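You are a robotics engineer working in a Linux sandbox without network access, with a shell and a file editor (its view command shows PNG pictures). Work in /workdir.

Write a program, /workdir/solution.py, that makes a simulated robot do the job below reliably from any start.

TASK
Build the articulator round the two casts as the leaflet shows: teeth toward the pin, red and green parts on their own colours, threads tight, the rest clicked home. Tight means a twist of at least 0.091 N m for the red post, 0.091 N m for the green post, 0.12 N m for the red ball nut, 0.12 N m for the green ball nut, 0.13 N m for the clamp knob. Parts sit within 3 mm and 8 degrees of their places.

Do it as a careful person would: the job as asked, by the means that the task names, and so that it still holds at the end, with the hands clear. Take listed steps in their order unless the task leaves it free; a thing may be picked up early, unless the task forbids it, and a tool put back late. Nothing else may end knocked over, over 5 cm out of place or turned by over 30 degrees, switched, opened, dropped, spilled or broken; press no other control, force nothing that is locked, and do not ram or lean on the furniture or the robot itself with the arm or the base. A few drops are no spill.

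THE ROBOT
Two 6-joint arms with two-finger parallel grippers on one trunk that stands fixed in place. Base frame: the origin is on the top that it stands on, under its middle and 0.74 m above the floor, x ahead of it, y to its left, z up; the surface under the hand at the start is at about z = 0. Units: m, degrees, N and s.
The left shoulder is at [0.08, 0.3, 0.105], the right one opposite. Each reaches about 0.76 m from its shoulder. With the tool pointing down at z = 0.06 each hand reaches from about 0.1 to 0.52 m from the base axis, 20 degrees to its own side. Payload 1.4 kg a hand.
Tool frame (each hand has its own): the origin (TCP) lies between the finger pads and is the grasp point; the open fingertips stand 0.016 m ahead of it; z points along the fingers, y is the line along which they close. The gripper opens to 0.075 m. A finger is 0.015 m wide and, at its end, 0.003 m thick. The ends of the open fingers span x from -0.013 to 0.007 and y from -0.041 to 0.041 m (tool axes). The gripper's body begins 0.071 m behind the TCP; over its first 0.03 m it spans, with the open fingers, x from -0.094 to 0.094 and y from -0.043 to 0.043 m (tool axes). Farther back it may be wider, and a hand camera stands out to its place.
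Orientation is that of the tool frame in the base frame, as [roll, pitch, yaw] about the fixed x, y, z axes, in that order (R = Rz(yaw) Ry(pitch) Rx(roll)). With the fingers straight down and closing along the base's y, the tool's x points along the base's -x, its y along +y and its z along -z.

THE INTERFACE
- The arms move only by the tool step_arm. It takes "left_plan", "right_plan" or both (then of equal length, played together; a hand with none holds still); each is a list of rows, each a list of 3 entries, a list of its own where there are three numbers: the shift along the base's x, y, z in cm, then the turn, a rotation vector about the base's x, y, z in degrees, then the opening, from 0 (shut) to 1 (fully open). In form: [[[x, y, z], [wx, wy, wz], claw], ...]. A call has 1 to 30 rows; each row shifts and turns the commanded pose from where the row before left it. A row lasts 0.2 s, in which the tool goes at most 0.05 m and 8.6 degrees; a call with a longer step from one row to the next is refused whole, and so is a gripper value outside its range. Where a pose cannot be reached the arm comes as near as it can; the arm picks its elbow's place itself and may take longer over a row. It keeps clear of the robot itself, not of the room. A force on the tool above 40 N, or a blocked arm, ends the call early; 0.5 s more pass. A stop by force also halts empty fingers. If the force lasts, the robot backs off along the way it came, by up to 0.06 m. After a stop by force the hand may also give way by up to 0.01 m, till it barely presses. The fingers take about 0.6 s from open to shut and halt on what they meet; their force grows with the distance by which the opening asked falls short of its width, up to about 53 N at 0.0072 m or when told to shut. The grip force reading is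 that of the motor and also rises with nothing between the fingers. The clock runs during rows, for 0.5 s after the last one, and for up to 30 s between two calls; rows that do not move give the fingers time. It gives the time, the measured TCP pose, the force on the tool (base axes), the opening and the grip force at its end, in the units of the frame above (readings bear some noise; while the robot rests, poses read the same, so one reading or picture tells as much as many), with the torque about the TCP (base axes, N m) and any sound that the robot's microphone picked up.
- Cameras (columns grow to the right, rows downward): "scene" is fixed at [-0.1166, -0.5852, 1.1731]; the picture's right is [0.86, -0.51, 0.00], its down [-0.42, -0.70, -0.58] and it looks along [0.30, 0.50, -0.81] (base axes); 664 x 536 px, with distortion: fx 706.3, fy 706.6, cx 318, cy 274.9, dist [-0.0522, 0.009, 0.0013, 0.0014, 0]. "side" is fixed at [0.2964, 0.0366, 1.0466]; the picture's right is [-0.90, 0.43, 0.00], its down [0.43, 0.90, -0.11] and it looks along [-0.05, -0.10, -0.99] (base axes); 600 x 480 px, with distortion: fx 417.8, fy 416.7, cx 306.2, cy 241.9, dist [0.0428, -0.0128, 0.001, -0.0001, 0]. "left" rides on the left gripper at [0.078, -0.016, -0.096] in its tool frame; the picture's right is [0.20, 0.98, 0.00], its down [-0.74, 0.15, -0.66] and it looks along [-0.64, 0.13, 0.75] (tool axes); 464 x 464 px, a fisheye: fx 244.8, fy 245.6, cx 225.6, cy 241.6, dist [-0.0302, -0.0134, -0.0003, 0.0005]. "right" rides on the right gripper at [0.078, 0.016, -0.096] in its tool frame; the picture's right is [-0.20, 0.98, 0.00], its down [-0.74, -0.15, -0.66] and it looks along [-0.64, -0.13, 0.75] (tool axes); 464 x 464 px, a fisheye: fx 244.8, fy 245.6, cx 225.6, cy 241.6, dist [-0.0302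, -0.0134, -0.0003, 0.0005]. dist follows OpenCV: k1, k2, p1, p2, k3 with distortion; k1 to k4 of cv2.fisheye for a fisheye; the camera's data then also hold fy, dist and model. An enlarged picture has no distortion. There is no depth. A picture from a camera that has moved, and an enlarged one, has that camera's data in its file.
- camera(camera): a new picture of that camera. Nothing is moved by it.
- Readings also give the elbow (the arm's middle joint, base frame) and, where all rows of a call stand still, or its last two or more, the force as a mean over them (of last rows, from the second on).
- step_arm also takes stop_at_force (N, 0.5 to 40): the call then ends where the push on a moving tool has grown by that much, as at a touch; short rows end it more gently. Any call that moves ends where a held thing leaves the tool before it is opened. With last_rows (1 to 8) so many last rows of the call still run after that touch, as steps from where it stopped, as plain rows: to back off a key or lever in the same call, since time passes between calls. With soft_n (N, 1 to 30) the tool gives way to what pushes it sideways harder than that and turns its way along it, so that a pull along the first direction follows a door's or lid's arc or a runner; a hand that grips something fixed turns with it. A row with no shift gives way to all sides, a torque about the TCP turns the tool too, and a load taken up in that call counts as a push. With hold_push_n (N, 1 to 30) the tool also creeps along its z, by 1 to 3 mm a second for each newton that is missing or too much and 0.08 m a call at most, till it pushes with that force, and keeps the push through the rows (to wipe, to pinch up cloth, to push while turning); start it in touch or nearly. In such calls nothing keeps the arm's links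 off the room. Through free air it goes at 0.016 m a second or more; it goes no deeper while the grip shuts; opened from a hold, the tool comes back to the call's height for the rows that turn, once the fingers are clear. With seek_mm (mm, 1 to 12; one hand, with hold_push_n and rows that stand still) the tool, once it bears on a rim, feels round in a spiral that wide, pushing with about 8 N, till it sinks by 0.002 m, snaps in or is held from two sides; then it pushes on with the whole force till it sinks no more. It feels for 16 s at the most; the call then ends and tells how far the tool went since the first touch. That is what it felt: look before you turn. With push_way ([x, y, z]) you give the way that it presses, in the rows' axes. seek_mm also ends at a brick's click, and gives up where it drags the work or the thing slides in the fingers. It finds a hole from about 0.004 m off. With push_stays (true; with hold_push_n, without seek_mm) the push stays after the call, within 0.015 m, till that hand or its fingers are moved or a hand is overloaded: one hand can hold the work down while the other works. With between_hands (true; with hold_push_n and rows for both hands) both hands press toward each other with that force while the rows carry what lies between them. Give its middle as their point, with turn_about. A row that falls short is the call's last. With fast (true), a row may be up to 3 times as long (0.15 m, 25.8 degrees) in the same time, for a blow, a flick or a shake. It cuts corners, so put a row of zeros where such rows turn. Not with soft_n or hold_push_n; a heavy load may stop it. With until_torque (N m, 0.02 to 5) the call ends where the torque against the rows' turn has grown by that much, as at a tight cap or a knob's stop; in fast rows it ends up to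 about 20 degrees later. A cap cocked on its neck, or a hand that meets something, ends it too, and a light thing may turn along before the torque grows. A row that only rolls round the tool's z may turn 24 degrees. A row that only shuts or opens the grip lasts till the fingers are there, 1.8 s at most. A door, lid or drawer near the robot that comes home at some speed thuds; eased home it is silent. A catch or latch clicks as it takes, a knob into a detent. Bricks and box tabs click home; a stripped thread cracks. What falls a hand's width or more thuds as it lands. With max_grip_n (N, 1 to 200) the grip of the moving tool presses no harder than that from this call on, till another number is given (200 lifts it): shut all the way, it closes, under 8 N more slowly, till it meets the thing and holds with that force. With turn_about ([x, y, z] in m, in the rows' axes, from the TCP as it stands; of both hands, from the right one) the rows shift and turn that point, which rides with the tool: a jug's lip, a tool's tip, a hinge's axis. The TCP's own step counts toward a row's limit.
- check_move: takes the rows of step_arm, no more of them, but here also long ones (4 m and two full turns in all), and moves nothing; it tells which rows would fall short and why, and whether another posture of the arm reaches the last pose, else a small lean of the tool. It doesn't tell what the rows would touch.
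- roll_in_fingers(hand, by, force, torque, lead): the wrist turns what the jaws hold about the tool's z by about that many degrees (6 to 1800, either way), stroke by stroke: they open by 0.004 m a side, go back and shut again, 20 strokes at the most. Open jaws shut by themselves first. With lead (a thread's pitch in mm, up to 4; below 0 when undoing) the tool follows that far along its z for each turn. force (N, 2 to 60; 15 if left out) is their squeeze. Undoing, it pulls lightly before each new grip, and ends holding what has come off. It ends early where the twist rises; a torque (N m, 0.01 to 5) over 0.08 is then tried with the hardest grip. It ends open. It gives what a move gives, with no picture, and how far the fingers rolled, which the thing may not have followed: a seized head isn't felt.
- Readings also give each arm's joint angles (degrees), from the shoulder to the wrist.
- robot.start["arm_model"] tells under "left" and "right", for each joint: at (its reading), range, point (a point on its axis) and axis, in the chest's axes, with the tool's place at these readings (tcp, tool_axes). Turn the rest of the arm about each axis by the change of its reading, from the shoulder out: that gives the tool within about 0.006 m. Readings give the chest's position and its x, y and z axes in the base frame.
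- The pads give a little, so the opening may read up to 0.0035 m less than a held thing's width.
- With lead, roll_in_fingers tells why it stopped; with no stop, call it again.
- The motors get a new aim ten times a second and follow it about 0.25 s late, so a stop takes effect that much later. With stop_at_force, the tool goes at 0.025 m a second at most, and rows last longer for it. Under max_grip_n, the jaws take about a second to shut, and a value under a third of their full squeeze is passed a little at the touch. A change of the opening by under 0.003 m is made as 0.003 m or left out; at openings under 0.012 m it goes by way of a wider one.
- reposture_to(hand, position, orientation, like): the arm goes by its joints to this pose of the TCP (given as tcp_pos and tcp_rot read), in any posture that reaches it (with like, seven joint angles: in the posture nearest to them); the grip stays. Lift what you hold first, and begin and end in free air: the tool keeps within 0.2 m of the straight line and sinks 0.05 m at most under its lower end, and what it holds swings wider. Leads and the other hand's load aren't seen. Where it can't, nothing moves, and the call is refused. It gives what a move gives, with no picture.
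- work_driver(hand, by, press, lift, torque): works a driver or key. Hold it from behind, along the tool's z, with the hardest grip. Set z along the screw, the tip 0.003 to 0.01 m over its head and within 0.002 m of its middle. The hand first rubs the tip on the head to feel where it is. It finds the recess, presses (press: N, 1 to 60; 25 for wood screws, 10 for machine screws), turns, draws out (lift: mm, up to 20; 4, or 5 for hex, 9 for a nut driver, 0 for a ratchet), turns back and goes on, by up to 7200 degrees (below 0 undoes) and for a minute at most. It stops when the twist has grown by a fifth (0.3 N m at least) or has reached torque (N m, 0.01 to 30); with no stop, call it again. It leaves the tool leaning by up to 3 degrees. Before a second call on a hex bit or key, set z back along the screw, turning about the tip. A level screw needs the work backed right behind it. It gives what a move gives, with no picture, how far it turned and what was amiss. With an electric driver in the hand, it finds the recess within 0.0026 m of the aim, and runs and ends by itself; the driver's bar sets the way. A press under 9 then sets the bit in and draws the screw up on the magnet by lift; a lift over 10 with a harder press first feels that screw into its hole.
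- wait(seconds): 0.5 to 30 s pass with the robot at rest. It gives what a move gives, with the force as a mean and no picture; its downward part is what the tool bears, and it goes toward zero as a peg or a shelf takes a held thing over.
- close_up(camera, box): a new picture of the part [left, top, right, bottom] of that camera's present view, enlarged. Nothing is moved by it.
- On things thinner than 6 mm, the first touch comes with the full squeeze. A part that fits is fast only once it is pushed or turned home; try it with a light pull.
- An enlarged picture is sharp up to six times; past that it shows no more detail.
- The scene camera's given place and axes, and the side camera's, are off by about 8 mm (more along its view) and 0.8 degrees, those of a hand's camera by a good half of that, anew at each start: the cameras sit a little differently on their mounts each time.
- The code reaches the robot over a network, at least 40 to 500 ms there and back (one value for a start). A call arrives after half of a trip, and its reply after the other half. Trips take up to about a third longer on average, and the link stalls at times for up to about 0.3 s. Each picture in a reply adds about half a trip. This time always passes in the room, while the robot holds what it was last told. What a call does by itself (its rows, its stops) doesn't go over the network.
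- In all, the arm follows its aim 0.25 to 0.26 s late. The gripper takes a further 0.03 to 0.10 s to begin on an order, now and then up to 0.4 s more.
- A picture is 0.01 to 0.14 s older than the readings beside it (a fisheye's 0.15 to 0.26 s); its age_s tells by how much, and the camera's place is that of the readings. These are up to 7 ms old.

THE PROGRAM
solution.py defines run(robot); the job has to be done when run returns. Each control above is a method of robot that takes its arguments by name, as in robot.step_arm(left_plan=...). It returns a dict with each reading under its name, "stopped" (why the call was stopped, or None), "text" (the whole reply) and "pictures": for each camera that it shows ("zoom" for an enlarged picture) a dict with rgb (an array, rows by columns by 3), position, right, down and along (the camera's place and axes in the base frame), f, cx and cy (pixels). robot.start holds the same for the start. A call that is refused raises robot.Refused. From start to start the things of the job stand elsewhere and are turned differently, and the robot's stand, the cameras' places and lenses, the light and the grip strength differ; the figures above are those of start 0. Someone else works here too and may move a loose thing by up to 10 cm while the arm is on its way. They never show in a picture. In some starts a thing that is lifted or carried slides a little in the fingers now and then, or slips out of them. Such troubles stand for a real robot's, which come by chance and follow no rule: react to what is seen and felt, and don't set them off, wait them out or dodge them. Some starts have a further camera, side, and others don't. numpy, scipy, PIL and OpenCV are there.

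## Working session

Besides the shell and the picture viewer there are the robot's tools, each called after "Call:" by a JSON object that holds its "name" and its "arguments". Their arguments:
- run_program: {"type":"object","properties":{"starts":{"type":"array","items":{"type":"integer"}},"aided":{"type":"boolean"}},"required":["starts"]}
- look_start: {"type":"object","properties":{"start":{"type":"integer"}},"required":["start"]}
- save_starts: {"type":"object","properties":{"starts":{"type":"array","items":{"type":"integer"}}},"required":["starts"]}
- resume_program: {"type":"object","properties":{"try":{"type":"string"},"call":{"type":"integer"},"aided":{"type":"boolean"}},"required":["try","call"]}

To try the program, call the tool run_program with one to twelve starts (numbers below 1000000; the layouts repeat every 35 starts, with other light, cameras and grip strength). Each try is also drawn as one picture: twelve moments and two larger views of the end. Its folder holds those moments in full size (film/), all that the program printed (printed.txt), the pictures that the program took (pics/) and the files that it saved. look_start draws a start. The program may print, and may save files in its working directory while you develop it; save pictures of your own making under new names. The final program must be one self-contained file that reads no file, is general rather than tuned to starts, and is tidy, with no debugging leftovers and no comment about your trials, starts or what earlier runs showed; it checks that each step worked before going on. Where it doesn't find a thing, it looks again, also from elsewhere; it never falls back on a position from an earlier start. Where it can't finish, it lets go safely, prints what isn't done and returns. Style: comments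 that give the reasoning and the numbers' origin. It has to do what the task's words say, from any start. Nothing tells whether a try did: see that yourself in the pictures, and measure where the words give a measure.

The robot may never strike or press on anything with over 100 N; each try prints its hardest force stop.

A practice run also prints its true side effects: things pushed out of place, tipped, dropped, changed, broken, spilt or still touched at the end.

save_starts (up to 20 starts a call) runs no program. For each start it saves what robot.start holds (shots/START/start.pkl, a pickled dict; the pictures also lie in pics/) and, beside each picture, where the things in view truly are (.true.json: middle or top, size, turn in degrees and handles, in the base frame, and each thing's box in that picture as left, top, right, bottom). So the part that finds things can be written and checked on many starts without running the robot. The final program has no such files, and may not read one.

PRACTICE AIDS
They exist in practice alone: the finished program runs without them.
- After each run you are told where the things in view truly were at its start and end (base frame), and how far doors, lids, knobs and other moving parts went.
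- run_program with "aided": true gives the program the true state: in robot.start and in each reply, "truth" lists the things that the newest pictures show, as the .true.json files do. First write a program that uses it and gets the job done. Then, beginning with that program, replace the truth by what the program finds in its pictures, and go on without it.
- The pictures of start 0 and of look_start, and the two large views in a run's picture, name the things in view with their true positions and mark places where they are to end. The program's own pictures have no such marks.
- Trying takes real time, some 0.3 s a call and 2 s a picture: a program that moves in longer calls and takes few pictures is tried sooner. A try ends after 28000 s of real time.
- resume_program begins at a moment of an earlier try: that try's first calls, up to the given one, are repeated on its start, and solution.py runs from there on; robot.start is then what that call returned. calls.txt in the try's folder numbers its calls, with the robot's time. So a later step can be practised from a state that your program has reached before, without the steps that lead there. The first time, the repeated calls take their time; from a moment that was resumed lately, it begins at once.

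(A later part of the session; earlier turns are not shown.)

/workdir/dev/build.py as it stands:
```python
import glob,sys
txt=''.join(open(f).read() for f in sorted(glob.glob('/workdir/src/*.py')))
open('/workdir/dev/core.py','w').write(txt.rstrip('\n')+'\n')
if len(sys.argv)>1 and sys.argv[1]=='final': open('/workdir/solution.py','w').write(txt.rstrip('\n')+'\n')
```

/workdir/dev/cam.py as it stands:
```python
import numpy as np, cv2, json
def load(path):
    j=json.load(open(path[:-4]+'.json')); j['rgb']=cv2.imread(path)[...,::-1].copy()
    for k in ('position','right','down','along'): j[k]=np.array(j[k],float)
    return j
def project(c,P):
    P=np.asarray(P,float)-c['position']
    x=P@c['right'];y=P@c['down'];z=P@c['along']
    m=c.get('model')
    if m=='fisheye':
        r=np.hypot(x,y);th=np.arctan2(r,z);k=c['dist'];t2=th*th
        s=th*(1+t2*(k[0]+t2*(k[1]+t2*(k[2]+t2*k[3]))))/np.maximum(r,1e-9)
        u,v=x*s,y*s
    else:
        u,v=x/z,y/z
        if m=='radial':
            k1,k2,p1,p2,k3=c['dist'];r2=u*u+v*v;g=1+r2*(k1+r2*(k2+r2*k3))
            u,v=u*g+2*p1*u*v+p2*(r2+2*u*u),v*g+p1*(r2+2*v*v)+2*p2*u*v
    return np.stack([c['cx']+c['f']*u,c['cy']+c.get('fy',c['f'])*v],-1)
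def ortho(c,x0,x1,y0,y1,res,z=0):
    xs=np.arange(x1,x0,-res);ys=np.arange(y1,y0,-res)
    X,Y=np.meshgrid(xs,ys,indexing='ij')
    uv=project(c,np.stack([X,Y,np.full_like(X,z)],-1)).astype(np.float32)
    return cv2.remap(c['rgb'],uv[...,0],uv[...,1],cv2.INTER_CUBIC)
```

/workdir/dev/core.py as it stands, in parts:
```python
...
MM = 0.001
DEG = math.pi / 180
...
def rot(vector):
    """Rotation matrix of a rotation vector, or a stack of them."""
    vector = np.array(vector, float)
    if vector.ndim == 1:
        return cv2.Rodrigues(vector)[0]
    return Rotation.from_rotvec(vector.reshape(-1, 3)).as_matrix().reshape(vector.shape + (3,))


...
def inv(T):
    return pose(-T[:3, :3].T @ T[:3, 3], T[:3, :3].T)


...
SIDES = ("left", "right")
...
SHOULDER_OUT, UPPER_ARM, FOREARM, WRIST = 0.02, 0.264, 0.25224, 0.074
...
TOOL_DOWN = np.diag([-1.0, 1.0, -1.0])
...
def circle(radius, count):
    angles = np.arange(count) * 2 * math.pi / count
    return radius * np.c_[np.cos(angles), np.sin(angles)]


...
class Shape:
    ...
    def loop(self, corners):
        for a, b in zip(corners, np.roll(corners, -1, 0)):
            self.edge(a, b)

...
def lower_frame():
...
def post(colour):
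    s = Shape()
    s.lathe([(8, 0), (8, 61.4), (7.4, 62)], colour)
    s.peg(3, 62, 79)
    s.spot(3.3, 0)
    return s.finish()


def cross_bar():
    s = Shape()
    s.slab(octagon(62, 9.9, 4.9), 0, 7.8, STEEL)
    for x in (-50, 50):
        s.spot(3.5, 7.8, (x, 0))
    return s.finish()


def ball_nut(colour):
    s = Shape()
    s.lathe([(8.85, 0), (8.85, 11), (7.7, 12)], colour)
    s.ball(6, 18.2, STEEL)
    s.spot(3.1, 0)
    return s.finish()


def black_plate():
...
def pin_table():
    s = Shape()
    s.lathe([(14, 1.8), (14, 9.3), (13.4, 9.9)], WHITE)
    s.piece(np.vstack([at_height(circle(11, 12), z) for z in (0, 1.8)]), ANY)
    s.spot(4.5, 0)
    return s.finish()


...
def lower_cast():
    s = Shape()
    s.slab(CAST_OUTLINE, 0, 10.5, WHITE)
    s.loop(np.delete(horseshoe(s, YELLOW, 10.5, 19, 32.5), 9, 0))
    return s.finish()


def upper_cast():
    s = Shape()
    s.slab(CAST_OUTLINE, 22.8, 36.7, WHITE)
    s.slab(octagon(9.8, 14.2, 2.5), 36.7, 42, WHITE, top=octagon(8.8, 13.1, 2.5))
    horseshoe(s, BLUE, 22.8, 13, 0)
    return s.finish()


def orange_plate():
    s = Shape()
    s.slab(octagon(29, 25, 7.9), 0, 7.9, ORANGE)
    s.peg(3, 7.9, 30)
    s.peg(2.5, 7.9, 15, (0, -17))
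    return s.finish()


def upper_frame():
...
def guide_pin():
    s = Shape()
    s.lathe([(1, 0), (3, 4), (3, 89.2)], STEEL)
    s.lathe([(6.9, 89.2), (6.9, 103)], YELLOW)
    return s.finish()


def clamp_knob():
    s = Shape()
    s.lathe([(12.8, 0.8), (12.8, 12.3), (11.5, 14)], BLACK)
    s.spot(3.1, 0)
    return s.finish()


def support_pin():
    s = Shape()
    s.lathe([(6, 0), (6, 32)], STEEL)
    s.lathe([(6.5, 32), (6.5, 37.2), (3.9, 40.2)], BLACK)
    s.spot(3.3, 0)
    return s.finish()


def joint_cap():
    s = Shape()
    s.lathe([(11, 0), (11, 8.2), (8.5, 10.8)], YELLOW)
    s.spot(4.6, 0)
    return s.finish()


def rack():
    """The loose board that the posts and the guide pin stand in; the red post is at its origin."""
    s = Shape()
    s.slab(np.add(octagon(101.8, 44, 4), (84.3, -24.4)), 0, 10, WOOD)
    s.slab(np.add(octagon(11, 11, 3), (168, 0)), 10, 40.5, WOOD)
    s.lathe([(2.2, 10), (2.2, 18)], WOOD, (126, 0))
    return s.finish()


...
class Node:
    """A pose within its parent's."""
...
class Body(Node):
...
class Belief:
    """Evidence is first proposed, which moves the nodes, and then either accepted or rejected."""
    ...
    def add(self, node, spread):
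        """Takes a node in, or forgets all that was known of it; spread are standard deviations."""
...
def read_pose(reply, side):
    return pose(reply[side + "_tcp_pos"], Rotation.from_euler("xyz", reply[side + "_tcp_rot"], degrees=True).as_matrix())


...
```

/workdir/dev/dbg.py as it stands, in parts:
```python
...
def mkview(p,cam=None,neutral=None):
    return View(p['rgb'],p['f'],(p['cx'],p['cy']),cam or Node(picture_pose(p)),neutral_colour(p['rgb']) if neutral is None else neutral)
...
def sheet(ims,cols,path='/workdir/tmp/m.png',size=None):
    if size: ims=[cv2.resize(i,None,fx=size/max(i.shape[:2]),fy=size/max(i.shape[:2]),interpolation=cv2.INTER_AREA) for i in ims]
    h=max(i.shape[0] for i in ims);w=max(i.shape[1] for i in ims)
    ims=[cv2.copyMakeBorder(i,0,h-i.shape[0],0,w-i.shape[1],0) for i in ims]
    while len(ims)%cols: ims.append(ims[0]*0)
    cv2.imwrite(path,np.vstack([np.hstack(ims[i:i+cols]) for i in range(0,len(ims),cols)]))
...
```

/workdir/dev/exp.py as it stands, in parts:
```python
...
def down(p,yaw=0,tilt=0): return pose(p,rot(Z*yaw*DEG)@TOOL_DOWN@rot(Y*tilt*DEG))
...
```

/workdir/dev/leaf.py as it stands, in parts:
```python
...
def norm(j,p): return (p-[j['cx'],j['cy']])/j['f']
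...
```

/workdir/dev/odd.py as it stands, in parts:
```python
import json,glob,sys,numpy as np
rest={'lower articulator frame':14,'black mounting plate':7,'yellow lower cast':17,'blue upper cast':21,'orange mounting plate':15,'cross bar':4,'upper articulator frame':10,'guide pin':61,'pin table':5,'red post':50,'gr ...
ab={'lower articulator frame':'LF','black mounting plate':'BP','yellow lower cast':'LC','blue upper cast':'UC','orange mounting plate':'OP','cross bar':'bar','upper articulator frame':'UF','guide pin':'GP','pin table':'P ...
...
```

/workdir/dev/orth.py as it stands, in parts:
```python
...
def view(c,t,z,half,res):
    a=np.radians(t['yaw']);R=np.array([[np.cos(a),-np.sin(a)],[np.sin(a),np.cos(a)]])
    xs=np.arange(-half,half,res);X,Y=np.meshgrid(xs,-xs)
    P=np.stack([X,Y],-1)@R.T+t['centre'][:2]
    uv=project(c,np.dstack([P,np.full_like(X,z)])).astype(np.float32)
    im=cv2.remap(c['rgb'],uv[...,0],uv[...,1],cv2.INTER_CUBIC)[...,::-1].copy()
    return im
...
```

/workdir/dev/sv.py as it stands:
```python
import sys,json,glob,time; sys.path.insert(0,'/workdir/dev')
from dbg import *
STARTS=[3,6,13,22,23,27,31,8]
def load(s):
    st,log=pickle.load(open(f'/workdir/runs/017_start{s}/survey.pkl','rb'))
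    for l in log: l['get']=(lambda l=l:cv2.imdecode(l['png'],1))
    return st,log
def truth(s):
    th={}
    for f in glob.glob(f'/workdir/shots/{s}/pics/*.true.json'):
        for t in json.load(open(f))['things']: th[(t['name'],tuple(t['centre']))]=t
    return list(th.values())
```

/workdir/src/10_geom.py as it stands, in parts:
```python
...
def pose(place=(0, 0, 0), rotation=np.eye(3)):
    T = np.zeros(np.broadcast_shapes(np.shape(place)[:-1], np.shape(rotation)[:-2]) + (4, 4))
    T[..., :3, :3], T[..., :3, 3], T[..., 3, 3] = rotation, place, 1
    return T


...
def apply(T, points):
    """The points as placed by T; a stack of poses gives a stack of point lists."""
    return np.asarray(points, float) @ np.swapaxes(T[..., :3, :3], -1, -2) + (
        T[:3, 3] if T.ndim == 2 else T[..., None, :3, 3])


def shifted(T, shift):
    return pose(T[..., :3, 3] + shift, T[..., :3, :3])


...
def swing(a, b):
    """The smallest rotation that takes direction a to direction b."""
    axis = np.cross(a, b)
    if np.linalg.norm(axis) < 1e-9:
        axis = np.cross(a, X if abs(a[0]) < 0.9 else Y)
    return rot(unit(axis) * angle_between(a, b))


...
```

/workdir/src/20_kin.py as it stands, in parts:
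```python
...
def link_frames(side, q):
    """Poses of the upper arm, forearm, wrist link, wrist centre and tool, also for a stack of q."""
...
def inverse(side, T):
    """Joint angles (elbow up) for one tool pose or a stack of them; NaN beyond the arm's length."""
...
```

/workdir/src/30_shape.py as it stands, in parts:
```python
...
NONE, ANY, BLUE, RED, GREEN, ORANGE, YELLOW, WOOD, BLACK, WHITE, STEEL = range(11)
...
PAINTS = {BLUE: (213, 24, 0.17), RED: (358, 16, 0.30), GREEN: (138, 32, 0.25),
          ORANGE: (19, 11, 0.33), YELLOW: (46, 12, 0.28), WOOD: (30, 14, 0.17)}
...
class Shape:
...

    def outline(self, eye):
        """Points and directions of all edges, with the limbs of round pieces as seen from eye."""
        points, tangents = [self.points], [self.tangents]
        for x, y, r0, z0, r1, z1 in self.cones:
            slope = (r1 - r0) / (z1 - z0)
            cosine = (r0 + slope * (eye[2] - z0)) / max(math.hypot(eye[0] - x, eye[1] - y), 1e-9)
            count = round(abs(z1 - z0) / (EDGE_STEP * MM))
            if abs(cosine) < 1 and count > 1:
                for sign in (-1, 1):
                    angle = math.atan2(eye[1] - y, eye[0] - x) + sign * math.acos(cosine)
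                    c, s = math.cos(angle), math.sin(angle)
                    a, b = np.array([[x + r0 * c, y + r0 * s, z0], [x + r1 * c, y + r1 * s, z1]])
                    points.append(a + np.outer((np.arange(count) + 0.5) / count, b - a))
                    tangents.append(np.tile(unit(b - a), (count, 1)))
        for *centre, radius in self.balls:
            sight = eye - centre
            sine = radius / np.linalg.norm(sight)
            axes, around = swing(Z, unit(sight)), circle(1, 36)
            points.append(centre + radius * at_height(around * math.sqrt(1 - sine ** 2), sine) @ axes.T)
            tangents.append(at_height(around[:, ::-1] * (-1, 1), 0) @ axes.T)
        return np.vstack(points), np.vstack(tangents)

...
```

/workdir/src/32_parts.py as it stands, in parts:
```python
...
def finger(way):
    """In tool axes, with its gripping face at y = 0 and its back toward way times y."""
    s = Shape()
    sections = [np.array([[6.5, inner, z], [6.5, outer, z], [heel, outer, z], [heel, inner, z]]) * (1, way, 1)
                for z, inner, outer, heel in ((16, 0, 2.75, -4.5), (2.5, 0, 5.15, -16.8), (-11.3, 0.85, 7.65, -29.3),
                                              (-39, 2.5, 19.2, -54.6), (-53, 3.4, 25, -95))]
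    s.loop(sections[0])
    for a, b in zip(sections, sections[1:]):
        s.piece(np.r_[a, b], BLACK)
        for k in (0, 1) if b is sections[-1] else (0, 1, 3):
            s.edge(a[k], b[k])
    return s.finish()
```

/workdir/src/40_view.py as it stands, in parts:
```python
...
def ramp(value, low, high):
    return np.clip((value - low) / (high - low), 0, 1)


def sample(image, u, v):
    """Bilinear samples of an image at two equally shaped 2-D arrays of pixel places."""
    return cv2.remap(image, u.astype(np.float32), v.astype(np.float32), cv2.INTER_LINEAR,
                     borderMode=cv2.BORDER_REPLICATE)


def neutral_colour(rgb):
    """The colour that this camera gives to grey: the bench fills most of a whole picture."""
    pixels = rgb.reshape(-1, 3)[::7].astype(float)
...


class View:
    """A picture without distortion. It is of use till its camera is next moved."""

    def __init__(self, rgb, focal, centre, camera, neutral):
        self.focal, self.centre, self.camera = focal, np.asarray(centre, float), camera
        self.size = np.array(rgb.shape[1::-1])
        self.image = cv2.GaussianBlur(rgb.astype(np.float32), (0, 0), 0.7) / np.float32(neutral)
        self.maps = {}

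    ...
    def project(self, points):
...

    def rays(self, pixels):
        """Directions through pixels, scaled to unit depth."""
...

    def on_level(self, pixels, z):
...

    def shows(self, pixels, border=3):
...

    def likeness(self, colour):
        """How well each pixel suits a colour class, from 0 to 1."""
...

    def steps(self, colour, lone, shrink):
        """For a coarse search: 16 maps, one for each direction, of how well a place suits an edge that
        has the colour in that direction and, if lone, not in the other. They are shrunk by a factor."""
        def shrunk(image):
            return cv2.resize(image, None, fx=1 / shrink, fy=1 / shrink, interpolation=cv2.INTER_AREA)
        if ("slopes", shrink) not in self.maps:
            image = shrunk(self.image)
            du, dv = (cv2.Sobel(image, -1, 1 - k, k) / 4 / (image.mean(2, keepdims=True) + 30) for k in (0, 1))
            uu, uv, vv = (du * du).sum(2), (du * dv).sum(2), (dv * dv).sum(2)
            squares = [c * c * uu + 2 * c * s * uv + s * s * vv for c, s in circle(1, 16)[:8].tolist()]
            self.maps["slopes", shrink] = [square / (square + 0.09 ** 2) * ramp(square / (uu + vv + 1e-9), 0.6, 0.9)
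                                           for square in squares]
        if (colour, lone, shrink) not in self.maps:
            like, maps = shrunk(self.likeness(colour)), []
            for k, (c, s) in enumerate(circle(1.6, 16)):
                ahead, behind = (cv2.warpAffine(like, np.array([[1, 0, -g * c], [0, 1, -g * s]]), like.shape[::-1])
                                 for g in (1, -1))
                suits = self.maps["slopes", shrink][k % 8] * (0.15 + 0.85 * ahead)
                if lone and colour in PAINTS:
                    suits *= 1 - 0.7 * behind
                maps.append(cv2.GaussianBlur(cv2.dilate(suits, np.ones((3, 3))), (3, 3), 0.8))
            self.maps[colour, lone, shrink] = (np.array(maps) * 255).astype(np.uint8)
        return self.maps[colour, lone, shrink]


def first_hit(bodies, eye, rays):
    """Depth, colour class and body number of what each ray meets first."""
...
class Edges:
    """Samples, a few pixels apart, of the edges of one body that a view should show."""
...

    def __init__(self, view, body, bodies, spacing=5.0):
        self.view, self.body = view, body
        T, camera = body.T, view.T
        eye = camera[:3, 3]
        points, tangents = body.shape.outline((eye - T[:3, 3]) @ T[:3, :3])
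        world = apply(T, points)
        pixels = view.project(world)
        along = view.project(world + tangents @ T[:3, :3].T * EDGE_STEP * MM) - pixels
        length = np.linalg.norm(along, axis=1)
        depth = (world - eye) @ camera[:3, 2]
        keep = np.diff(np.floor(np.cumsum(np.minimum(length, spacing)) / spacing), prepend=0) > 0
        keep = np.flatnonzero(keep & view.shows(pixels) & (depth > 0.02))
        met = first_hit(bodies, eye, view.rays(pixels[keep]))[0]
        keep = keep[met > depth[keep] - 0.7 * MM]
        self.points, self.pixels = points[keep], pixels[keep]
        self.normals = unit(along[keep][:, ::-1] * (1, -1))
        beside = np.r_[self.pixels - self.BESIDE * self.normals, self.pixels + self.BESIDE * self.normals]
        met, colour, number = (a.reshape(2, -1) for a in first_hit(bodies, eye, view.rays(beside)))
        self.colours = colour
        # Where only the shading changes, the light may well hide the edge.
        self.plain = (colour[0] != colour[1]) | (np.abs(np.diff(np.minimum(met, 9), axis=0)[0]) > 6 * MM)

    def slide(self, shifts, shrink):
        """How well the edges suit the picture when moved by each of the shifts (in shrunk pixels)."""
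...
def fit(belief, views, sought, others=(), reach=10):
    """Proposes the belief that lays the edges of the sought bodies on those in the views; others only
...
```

View /workdir/tmp/m.png

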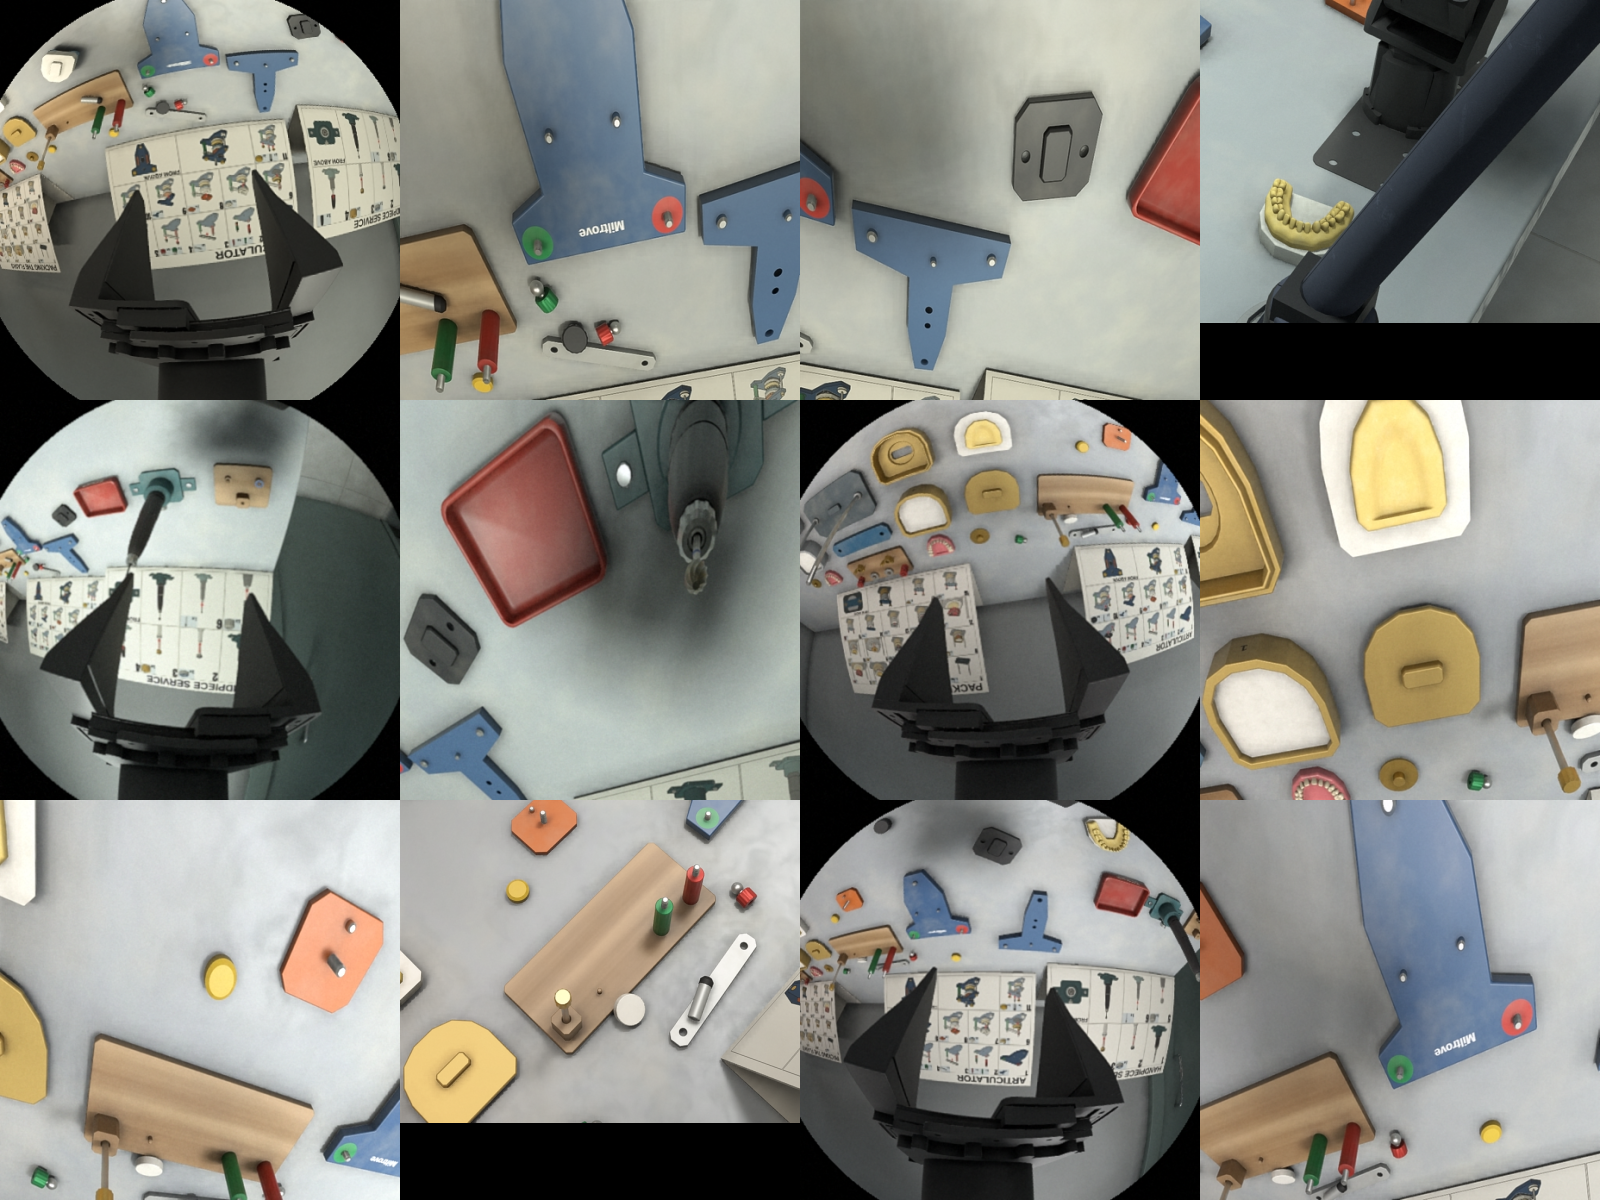

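```bash
cd /workdir; cat > src/38_kit.py <<'E'


# ======================================================================================
# The kit: where each part belongs, how it may lie about, and where it can be held.
# ======================================================================================

ROUND = 24                                              # a round part is tried in so many spins


def leaning(degrees):
    """Which way is up, in the axes of a part that has fallen over by an angle about its x."""
    return rot(X * degrees * DEG) @ Z


class Part(Body):
    """Lengths are given in millimetres.

    seat: its place in the lower frame, and the part that carries it.
    spins: how many turns about z leave it the same.
    rests: which way may be up when it lies about, the usual ways first; rare ones follow after None.
    grips: the point between the pads, the line of closing, the width, and the range of how far the
        fingertips may pass that point.
    travel: how far it goes down from first meeting a peg to its seat; thread: how much of that is screwed.
    """

    def __init__(self, name, shape, colour, seat, on=None, spins=1, rests=(0,), grips=(), travel=0, thread=0):
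        super().__init__(shape, None)
        self.name, self.colour, self.on, self.spins = name, colour, on, spins
        self.seat, self.travel, self.thread = pose(np.multiply(seat, MM)), travel * MM, thread * MM
        self.usual = list(rests).index(None) if None in rests else len(rests)
        self.rests = [leaning(rest) if np.isscalar(rest) else rest for rest in rests if rest is not None]
        self.grips = grips
        self.score, self.home = 0.0, False

    def resting(self, up, yaws):
        """Its poses with that way up and its middle over the origin, one for each of the yaws."""
        rotation = swing(up, Z) if up[2] > -0.999 else rot(X * math.pi)
        place = -rotation @ self.shape.middle
        place[2] = -(self.shape.hull @ up).min()
        return pose(rotation=rot(np.outer(yaws, Z))) @ pose(place, rotation)


def kit():
    """The parts in the order of the leaflet."""
    disc = (0, 38, None, 180, 90, 142)
    frame = Part("lower frame", lower_frame(), BLUE, (0, 0, 0))
    posts = [Part(name + " post", post(colour), colour, (x, 56, 16), frame, ROUND, (0, None, 90),
                  [((0, 0, 50), Y, 16, (8, 17))], travel=11, thread=4)
             for name, colour, x in (("red", RED, -50), ("green", GREEN, 50))]
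    bar = Part("cross bar", cross_bar(), STEEL, (0, 56, 78), frame, 2, (0, None, 90),
               [((x, 0, 3.9), Y, 19.8, (0, 3)) for x in (0, -25, 25)], travel=17)
    nuts = [Part(name + " ball nut", ball_nut(colour), colour, (x, 56, 86), on, ROUND, (90, 108, 0),
                 [((0, 0, 6.5), Y, 17.7, (1.5, 8))], travel=9, thread=4)
            for name, colour, x, on in (("red", RED, -50, posts[0]), ("green", GREEN, 50, posts[1]))]
    plate_grips = [((0, 0, 4), X, 58, (0, 12)), ((0, 0, 4), Y, 50, (0, 12))]
    black = Part("black plate", black_plate(), BLACK, (0, 0, 16), frame, 2, (0, None, 180, 90), plate_grips, travel=7)
    table = Part("pin table", pin_table(), WHITE, (0, -64, 16), frame, ROUND, disc,
                 [((0, 0, 5.5), Y, 28, (1.5, 8))], travel=6)
    lower = Part("lower cast", lower_cast(), YELLOW, (0, 0, 24), black, 1, (0, None, 180, -90),
                 [((0, 5, 5.2), X, 59.4, (1.5, 12)), ((0, 0, 5.2), Y, 54, (1.5, 12))], travel=5)
    upper = Part("upper cast", upper_cast(), WHITE, (0, 0, 56.5), lower, 1, (0, None, 180, -90),
                 [((0, 5, 30), X, 59.4, (3, 12)), ((0, 0, 30), Y, 54, (3, 12))], travel=5)
    orange = Part("orange plate", orange_plate(), ORANGE, (0, 0, 93.5), upper, 1, (0, None, 139, -139, 90),
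                  plate_grips, travel=5)
    top = Part("upper frame", upper_frame(), BLUE, (0, 0, 101.5), orange, 1, (0, None, 180, -90),
               [((0, 15, 6.5), X, 40, (1.5, 12))], travel=22)
    pin = Part("guide pin", guide_pin(), YELLOW, (0, -64, 26), top, ROUND, (0, None, -87),
               [((0, 0, 96), Y, 13.8, (3, 8))], travel=89)
    knob = Part("clamp knob", clamp_knob(), BLACK, (0, 0, 114.5), orange, ROUND, disc,
                [((0, 0, 6.5), Y, 25.6, (1.5, 8))], travel=9, thread=4)
    support = Part("support pin", support_pin(), BLACK, (0, 46, 114.5), top, ROUND, (90, None, 0),
                   [((0, 0, 22), Y, 12, (1.5, 12))], travel=7)
    caps = [Part("joint cap", joint_cap(), YELLOW, (x, 56, 114.5), top, ROUND, (0, 38, 180, None, 90, 142),
                 [((0, 0, 4.5), Y, 22, (0, 8))], travel=6) for x in (-50, 50)]
    return [frame, *posts, bar, *nuts, black, table, lower, upper, orange, top, pin, knob, support, *caps]
E
cat > src/60_find.py <<'E'


# ======================================================================================
# Finding parts. A picture is redrawn as if the camera looked straight down, so that a part looks
# much the same wherever it lies, and the edges of each way that it can lie are slid over it.
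# ======================================================================================

PLAN_SCALE = 0.7 * MM                                   # per pixel on the bench
WINDOW = 0.08                                           # within this the parallax of a part is small


def from_above(view, centre, half):
    """The square round a point of the bench, as the same eye would see it looking straight down."""
    eye, size = view.T[:3, 3], round(2 * half / PLAN_SCALE)
    camera = Node(inv(view.T) @ pose(eye, TOOL_DOWN), view.camera)
    focal = eye[2] / PLAN_SCALE
    middle = size / 2 - ((centre - eye) @ TOOL_DOWN)[:2] / PLAN_SCALE
    grid = np.stack(np.meshgrid(np.arange(size), np.arange(size)), -1)
    source = view.project(eye + np.dstack([(grid - middle) / focal, np.ones((size, size))]) @ TOOL_DOWN)
    above = View(sample(view.image, source[..., 0], source[..., 1]), focal, middle, camera, 1.0, blur=0.4)
    above.valid = view.shows(source)
    return above


def silhouette(view, bodies, margin):
    """The pixels that bodies cover, grown by a margin in pixels."""
    mask = np.zeros(view.size[::-1], np.uint8)
    for body in bodies:
        T = body.T
        if (apply(inv(view.T) @ T, body.shape.hull)[:, 2] > 0.01).all():
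            for corners in body.shape.corners:
                cv2.fillConvexPoly(mask, cv2.convexHull(view.project(apply(T, corners)).round().astype(np.int32)), 1)
    return cv2.dilate(mask, np.ones((2 * margin + 1, 2 * margin + 1))) > 0


def colour_match(view, body, bodies):
    """How well the faces of a body, away from their edges, have the colours that they should."""
    corners = view.project(apply(body.T, body.shape.hull))
    low, high = corners.min(0), corners.max(0)
    step = max(1.5, math.sqrt(np.prod(high - low)) / 24)
    u, v = np.meshgrid(np.arange(low[0], high[0], step), np.arange(low[1], high[1], step))
    pixels = np.dstack([u, v])
    _, colours, numbers = first_hit([body] + bodies, view.T[:3, 3], view.rays(pixels.reshape(-1, 2)))
    colours = np.where((numbers == 0).reshape(u.shape) & view.shows(pixels), colours.reshape(u.shape), NONE)
    total = weight = 0.0
    for colour in set(colours.ravel().tolist()) - {NONE, ANY}:
        inside = ndimage.binary_erosion(colours == colour)
        if inside.sum() > 3:                            # small faces count for more than their area
            total += math.sqrt(inside.sum()) * sample(view.face_likeness(colour), u, v)[inside].mean()
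            weight += math.sqrt(inside.sum())
    return total / weight if weight else 0.0


def slide_over(above, part, rests, known, free):
    """The best few poses of a part for a picture from above, with how well their edges suit it."""
    shape, found = part.shape, []
    shrink = 2 if shape.radius < 0.055 else 4
    painted = part.colour in PAINTS
    content = above.face_likeness(part.colour) if painted or part.colour == BLACK else above.plain_edges()
    size = max(9, round(shape.radius / PLAN_SCALE)) | 1
    likely = cv2.blur(content * free, (size, size)) > (0.06 if shape.radius < 0.055 else 0.12)
    likely = cv2.resize((likely & above.valid).astype(np.uint8), None, fx=1 / shrink, fy=1 / shrink,
                        interpolation=cv2.INTER_NEAREST)
    places = np.argwhere(likely)[:, ::-1]
    windows = places * shrink * PLAN_SCALE // (WINDOW * shrink / 2)
    for window in np.unique(windows, axis=0):
        here = places[(windows == window).all(1)]
        middle = here.mean(0).round().astype(int)
        for up in rests:
            upright = abs(up[2]) > 0.999
            turn = 2 * math.pi / (part.spins if upright else 1)
            count = 1 if upright and part.spins == ROUND else round(turn * shape.radius / (4.5 * shrink * PLAN_SCALE))
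            best = 0.0, None
            for T in part.resting(up, np.arange(count) * turn / count):
                # The mark is the middle of the part, or of its colour where that is at one end.
                mark = apply(T, shape.middle_of(part.colour))
                T = shifted(T, above.on_level(middle * shrink, mark[2]) - mark)
                body = Body(shape, T)
                edges = Edges(above, body, [body], 2.5 * shrink, everywhere=True)
                scores = edges.slide(here - middle, shrink)
                if scores.max() > best[0]:
                    there = here[scores.argmax()] * shrink
                    best = scores.max(), shifted(T, above.on_level(there, mark[2]) - apply(T, shape.middle_of(part.colour)))
            found.append(best)
    return sorted((item for item in found if item[0] > 0.3), key=lambda item: -item[0])
E
python3 - <<'E'
p='/workdir/src/40_view.py';s=open(p).read()
s=s.replace("def __init__(self, rgb, focal, centre, camera, neutral):","def __init__(self, rgb, focal, centre, camera, neutral, blur=0.7):")
s=s.replace("(0, 0), 0.7) / np.float32(neutral)\n        self.maps = {}","(0, 0), blur) / np.float32(neutral)\n        self.maps, self.valid = {}, None")
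s=s.replace('''    def steps(self, colour, lone, shrink):''','''    def shade(self):
        """Brightness against that of the bench nearby."""
        if "shade" not in self.maps:
            self.likeness(ANY)
            _, saturation, value = self.maps["hsv"]
            coarse, grey = value[::8, ::8], saturation[::8, ::8] < 0.15
            level = np.median(coarse[grey]) if grey.any() else 128.0
            local = ndimage.median_filter(np.where(grey & (coarse > 0.45 * level), coarse, level), 15)
            self.maps["shade"] = value / (cv2.resize(local.astype(np.float32), value.shape[::-1]) + 1)
        return self.maps["shade"]

    def face_likeness(self, colour):
        """As likeness(), but stricter on black and white: it is for the middle of a face."""
        if colour == BLACK:
            return self.likeness(colour) * ramp(self.shade(), 0.9, 0.7)
        if colour == WHITE:
            return self.likeness(colour) * ramp(self.shade(), 0.6, 0.95)
        return self.likeness(colour)

    def plain_edges(self):
        """The pixels of edges that have no paint beside them."""
        if "plain" not in self.maps:
            grey = cv2.GaussianBlur(self.image.mean(2), (0, 0), 1.0)
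            slope = cv2.magnitude(cv2.Sobel(grey, -1, 1, 0), cv2.Sobel(grey, -1, 0, 1)) / 4 / (grey + 30)
            self.maps["plain"] = ramp(slope, 0.04, 0.08) * cv2.erode(self.likeness(STEEL) + self.likeness(BLACK),
                                                                     np.ones((5, 5))).clip(0, 1)
        return self.maps["plain"]

    def steps(self, colour, lone, shrink):''')
s=s.replace("def __init__(self, view, body, bodies, spacing=5.0):","def __init__(self, view, body, bodies, spacing=5.0, everywhere=False):")
s=s.replace("keep & view.shows(pixels) & (depth > 0.02))","keep & (view.shows(pixels) | everywhere) & (depth > 0.02))")
open(p,'w').write(s)
p='/workdir/src/30_shape.py';s=open(p).read()
s=s.replace('''    def outline(self, eye):''','''    def middle_of(self, colour):
        corners = np.vstack([corners for corners, own in zip(self.corners, self.colours) if own == colour])
        return (corners.min(0) + corners.max(0)) / 2

    def outline(self, eye):''')
open(p,'w').write(s)
E
python3 dev/build.py; cat > dev/d1.py <<'E'
from sv import *
NAME={'lower articulator frame':'lower frame','black mounting plate':'black plate','yellow lower cast':'lower cast','blue upper cast':'upper cast','orange mounting plate':'orange plate','upper articulator frame':'upper frame'}
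def refine(view,part,T,known=()):
    b=Belief();body=Body(part.shape,T);R=T[:3,:3];lean=0.3<abs(R[2,2])<0.97 
    b.add(body,[.002,.002,.004 if part.shape.radius>.03 else .001]+[.15 if lean else .02]*2+[.12])
    sc,n=fit(b,[view],[body],known,reach=8)[body]
    return body,sc,n,colour_match(view,body,list(known))
if __name__=='__main__':
  s=int(sys.argv[1]);cams=sys.argv[2].split(',');st,log=load(s);th=truth(s);parts=kit()[:-1]+[Part('rack',rack(),WOOD,(0,0,0))];res=[];t0=time.time();ts=0
  for l in log:
    if l['tag']!='tile' or l['cam'] not in cams: continue
    l['rgb']=l['get']();v=mkview(l,neutral=neutral_colour(st['pictures'][l['cam']]['rgb']));ab=from_above(v,l['at'],0.125);free=ab.valid.astype(np.float32)
    for p in parts:
        t1=time.time();c=slide_over(ab,p,p.rests[:p.usual],[],free);ts+=time.time()-t1;seen=[]
        for sl,T in c[:4]:
            body,sc,n,cm=refine(v,p,T);m=apply(body.T,p.shape.middle)
            d=min([np.linalg.norm((m-t['centre'])[:2]) for t in th if NAME.get(t['name'],t['name'])==p.name] or [9])
            res.append((p.name,sl,sc,n,cm,m,d,l['cam'],body,v))
  print('time',time.time()-t0,ts);ims=[]
  for p in parts:
    R=sorted([r for r in res if r[0]==p.name],key=lambda r:-r[2]*r[4]);out=[];
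    for r in R:
        if all(np.linalg.norm(r[5]-o[5])>0.03 for o in out): out.append(r)
    print(p.name,' | '.join('%s s%.2f e%.2f/%d c%.2f (%.0f,%.0f)'%('OK' if r[6]<.035 else '--',r[1],r[2],r[3],r[4],*r[5][:2]*1000) for r in out[:3]))
E
cd dev; python3 d1.py 22 scene; python3 d1.py 3 left,right
```

```text
time 85.25173950195312 71.83415389060974
lower frame OK s0.69 e0.49/363 c0.92 (305,129) | -- s0.48 e0.18/397 c0.74 (353,323)
red post OK s0.80 e0.73/62 c0.96 (412,13) | -- s0.40 e0.26/57 c0.50 (472,-356) | -- s0.35 e0.20/71 c0.60 (299,452)
green post OK s0.39 e0.51/73 c0.74 (412,-30) | -- s0.59 e0.24/75 c0.47 (496,-214) | -- s0.38 e0.11/72 c0.27 (384,59)
cross bar OK s0.81 e0.78/164 c0.98 (486,-39) | -- s0.72 e0.63/105 c1.00 (-55,-420) | -- s0.74 e0.39/159 c1.00 (590,-57)
red ball nut OK s0.77 e0.70/45 c0.99 (446,46) | -- s0.64 e0.34/40 c0.93 (418,13) | -- s0.54 e0.27/59 c0.98 (291,495)
green ball nut OK s0.69 e0.74/50 c1.00 (493,-207) | -- s0.67 e0.36/48 c0.80 (402,-15) | -- s0.35 e0.20/44 c0.49 (550,171)
black plate OK s0.95 e0.78/138 c1.00 (203,248) | -- s0.67 e0.30/133 c1.00 (75,-310) | -- s0.67 e0.29/136 c1.00 (-56,18)
pin table OK s0.81 e0.70/74 c0.96 (448,-107) | -- s0.80 e0.38/69 c0.94 (66,-85) | -- s0.79 e0.41/65 c0.75 (497,-89)
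lower cast OK s0.67 e0.57/123 c0.87 (153,397) | -- s0.52 e0.19/96 c0.74 (281,-356) | -- s0.44 e0.15/115 c0.46 (265,-254)
upper cast OK s0.90 e0.70/146 c0.96 (80,-88) | -- s0.59 e0.34/145 c0.89 (476,-81) | -- s0.48 e0.22/121 c0.99 (2,-309)
orange plate OK s0.90 e0.75/118 c1.00 (254,-31)
upper frame OK s0.58 e0.72/318 c1.00 (356,312) | -- s0.52 e0.16/311 c0.85 (308,117) | -- s0.32 e0.13/166 c0.48 (409,300)
guide pin -- s0.40 e0.28/39 c1.00 (479,105) | -- s0.35 e0.23/47 c0.98 (300,-275) | -- s0.48 e0.22/49 c1.00 (321,-116)
clamp knob OK s0.98 e0.76/58 c1.00 (133,96) | -- s0.54 e0.53/21 c1.00 (94,-317) | -- s0.76 e0.50/42 c1.00 (-63,502)
support pin -- s0.93 e0.84/68 c1.00 (485,-55) | -- s0.66 e0.44/37 c1.00 (-76,506) | -- s0.70 e0.42/20 c1.00 (525,498)
joint cap OK s0.97 e0.88/41 c1.00 (289,-100) | OK s0.95 e0.83/40 c1.00 (465,148) | -- s0.53 e0.47/13 c0.99 (147,373)
rack -- s0.83 e0.57/351 c0.92 (389,-73) | -- s0.35 e0.34/164 c0.70 (371,-312) | -- s0.38 e0.28/273 c0.56 (331,-15)
time 78.63788318634033 68.90830445289612
lower frame OK s0.66 e0.71/294 c0.98 (298,-270) | -- s0.42 e0.29/239 c0.87 (427,-116) | -- s0.31 e0.06/196 c0.59 (291,-223)
red post OK s0.72 e0.84/71 c1.00 (410,-378) | -- s0.42 e0.16/80 c0.40 (330,-223) | -- s0.30 e0.15/55 c0.32 (251,-6)
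green post OK s0.62 e0.73/67 c0.97 (412,-419) | -- s0.42 e0.16/79 c0.37 (338,-307) | -- s0.37 e0.19/89 c0.21 (368,-327)
cross bar OK s0.73 e0.54/82 c0.98 (478,-282) | -- s0.78 e0.43/125 c0.98 (434,410) | -- s0.75 e0.40/158 c1.00 (491,406)
red ball nut OK s0.83 e0.71/33 c1.00 (448,-269) | -- s0.46 e0.34/31 c0.98 (249,1) | -- s0.47 e0.31/35 c1.00 (248,55)
green ball nut OK s0.82 e0.74/30 c0.98 (404,-324) | -- s0.74 e0.35/33 c0.95 (455,-435) | -- s0.63 e0.24/42 c0.71 (365,-318)
black plate OK s0.95 e0.83/91 c1.00 (283,-50) | -- s0.52 e0.29/72 c0.99 (-2,21) | -- s0.48 e0.29/108 c0.91 (44,-368)
pin table OK s0.57 e0.79/40 c1.00 (56,-462) | -- s0.61 e0.65/23 c0.95 (502,235) | -- s0.55 e0.56/27 c0.97 (496,385)
lower cast OK s0.88 e0.50/104 c0.95 (68,-125) | -- s0.52 e0.25/64 c0.67 (264,-648) | -- s0.49 e0.12/73 c0.73 (353,-634)
upper cast OK s0.61 e0.80/93 c0.97 (281,-450) | -- s0.41 e0.41/108 c0.88 (265,235) | -- s0.44 e0.36/92 c0.93 (105,376)
orange plate OK s0.69 e0.72/113 c1.00 (143,-408) | -- s0.30 e0.05/144 c0.24 (405,-409)
upper frame OK s0.81 e0.82/209 c1.00 (425,-117) | -- s0.30 e0.27/106 c0.96 (362,-129) | -- s0.39 e0.21/117 c0.96 (295,-248)
guide pin OK s0.62 e0.53/48 c0.76 (417,-548) | -- s0.56 e0.20/71 c0.97 (434,-405) | -- s0.44 e0.30/73 c0.63 (538,-136)
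clamp knob OK s0.94 e0.72/68 c1.00 (451,-316) | -- s0.76 e0.66/26 c1.00 (14,1) | -- s0.97 e0.57/66 c1.00 (314,164)
support pin -- s0.89 e0.68/42 c1.00 (384,-429) | -- s0.70 e0.54/38 c1.00 (563,223) | -- s0.54 e0.45/21 c1.00 (511,317)
joint cap OK s0.96 e0.80/40 c1.00 (488,-428) | OK s0.70 e0.54/24 c1.00 (470,-592) | -- s0.45 e0.58/26 c0.89 (652,-108)
rack -- s0.70 e0.75/247 c0.92 (391,-463) | -- s0.48 e0.34/132 c0.77 (260,306) | -- s0.35 e0.34/106 c0.76 (284,360)
```

```bash
cd /workdir; cat > src/22_hand.py <<'E'


# The robot's bulk, as spheres (x, y, z, radius), measured in the fixed cameras' pictures. The big ones
# have a few millimetres to spare, since a degree of error moves them more than it does the fingertips.

# Sections of a finger in mm: tool z, its inner and outer face from the gripping plane, and its heel in x.
FINGER_SECTIONS = np.array([(16, 0, 2.75, -4.5), (2.5, 0, 5.15, -16.8), (-11.3, 0.85, 7.65, -29.3),
                            (-39, 2.5, 19.2, -54.6), (-53, 3.4, 25, -95)])
FINGER_FRONT = 6.5


def finger_spheres():
    spheres = []
    for z in (14.6, 12, 8.5, 4, -2, -9, -17, -26, -36, -47):
        inner, outer, heel = (np.interp(-z, -FINGER_SECTIONS[:, 0], FINGER_SECTIONS[:, k]) for k in (1, 2, 3))
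        radius = (outer - inner) / 2
        spheres += [(x, inner + radius, z, radius) for x in np.linspace(heel + radius, FINGER_FRONT - radius, 4)]
    return np.array(spheres + [(x, 14, -60, 14) for x in (-83, -63, -43, -23, -3)]) * MM


FINGER_SPHERES = finger_spheres()
PALM_SPHERES = np.array([(x, y, -78, 16) for x in (-83, -63, -43, -23, -3) for y in (-34, -11, 11, 34)]
                        + [(-44, 0, z, 34) for z in (-105, -130, -166)]) * MM


def placed(T, spheres):
    centres = apply(T, spheres[:, :3])
    return np.concatenate([centres, np.broadcast_to(spheres[:, 3:], centres.shape[:-1] + (1,))], -1)


def hand_spheres(side, opening):
    """Fingers, palm and camera in tool axes."""
    way = 1 if side == "right" else -1
    camera = np.array([(85, 16 * way, -105, 23)] + [(x, x / 6 * way, x * 0.3 - 131, 11) for x in (0, 20, 40, 60)]) * MM
    finger = FINGER_SPHERES + (0, opening / 2, 0, 0)
    return np.vstack([finger, finger * (1, -1, 1, 1), PALM_SPHERES, camera])


def link_spheres(side, q):
    """Upper arm, forearm and wrist link in base axes."""
    return np.concatenate([placed(T, np.array([(0, 0, z, 0.042) for z in np.linspace(0, length, count)]))
                           for T, length, count in zip(link_frames(side, q), (UPPER_ARM, FOREARM, WRIST), (7, 7, 3))], -2)


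# The mast between the arms, and the arms' feet with their plates.
STAND_SPHERES = np.array([(-0.36 * z, 0, z, 0.05 if z < 0.1 else 0.03) for z in np.arange(0.02, 0.9, 0.03)]
                         + [(0.06, y, z, 0.05) for y in (-0.3, 0.3) for z in (0.02, 0.06, 0.1)])
PLATE_SPHERES = np.array([(x, y + d, 0, 0.022) for x in (0.035, 0.06, 0.085) for y in (-0.3, 0.3)
                          for d in np.linspace(-0.085, 0.085, 7)])
E
python3 - <<'E'
p='/workdir/src/32_parts.py';s=open(p).read()
a=s.index("    sections = [np.array([[6.5");b=s.index("    s.loop(sections[0])")
s=s[:a]+'''    sections = [np.array([[FINGER_FRONT, inner, z], [FINGER_FRONT, outer, z], [heel, outer, z], [heel, inner, z]])
                * (1, way, 1) for z, inner, outer, heel in FINGER_SECTIONS]
'''+s[b:]
open(p,'w').write(s)
E
python3 dev/build.py; python3 - <<'E'
import sys; sys.path.insert(0,'/workdir/dev')
from sv import *
import cam as C
ims=[]
for s,c in((13,'scene'),(22,'scene'),(3,'scene'),(31,'side')):
    st=pickle.load(open(f'/workdir/shots/{s}/start.pkl','rb'));p=st['pictures'][c];im=cv2.resize(p['rgb'][...,::-1],None,fx=1.2,fy=1.2)
    S=[STAND_SPHERES,PLATE_SPHERES]
    for side in SIDES:
        T=read_pose(st,side);S+=[placed(T,hand_spheres(side,.075)),link_spheres(side,inverse(side,T))]
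    for x in np.vstack(S):
        d=(x[:3]-p['position'])@np.array(p['along'])
        if d>.1: u=C.project(p,x[:3])*1.2;cv2.circle(im,tuple(int(k) for k in u.clip(-9999,9999)),int(x[3]*p['f']/d*1.2),(0,255,0),1,cv2.LINE_AA)
    ims.append(im)
sheet(ims,2)
E
```

```text
(no output)
```

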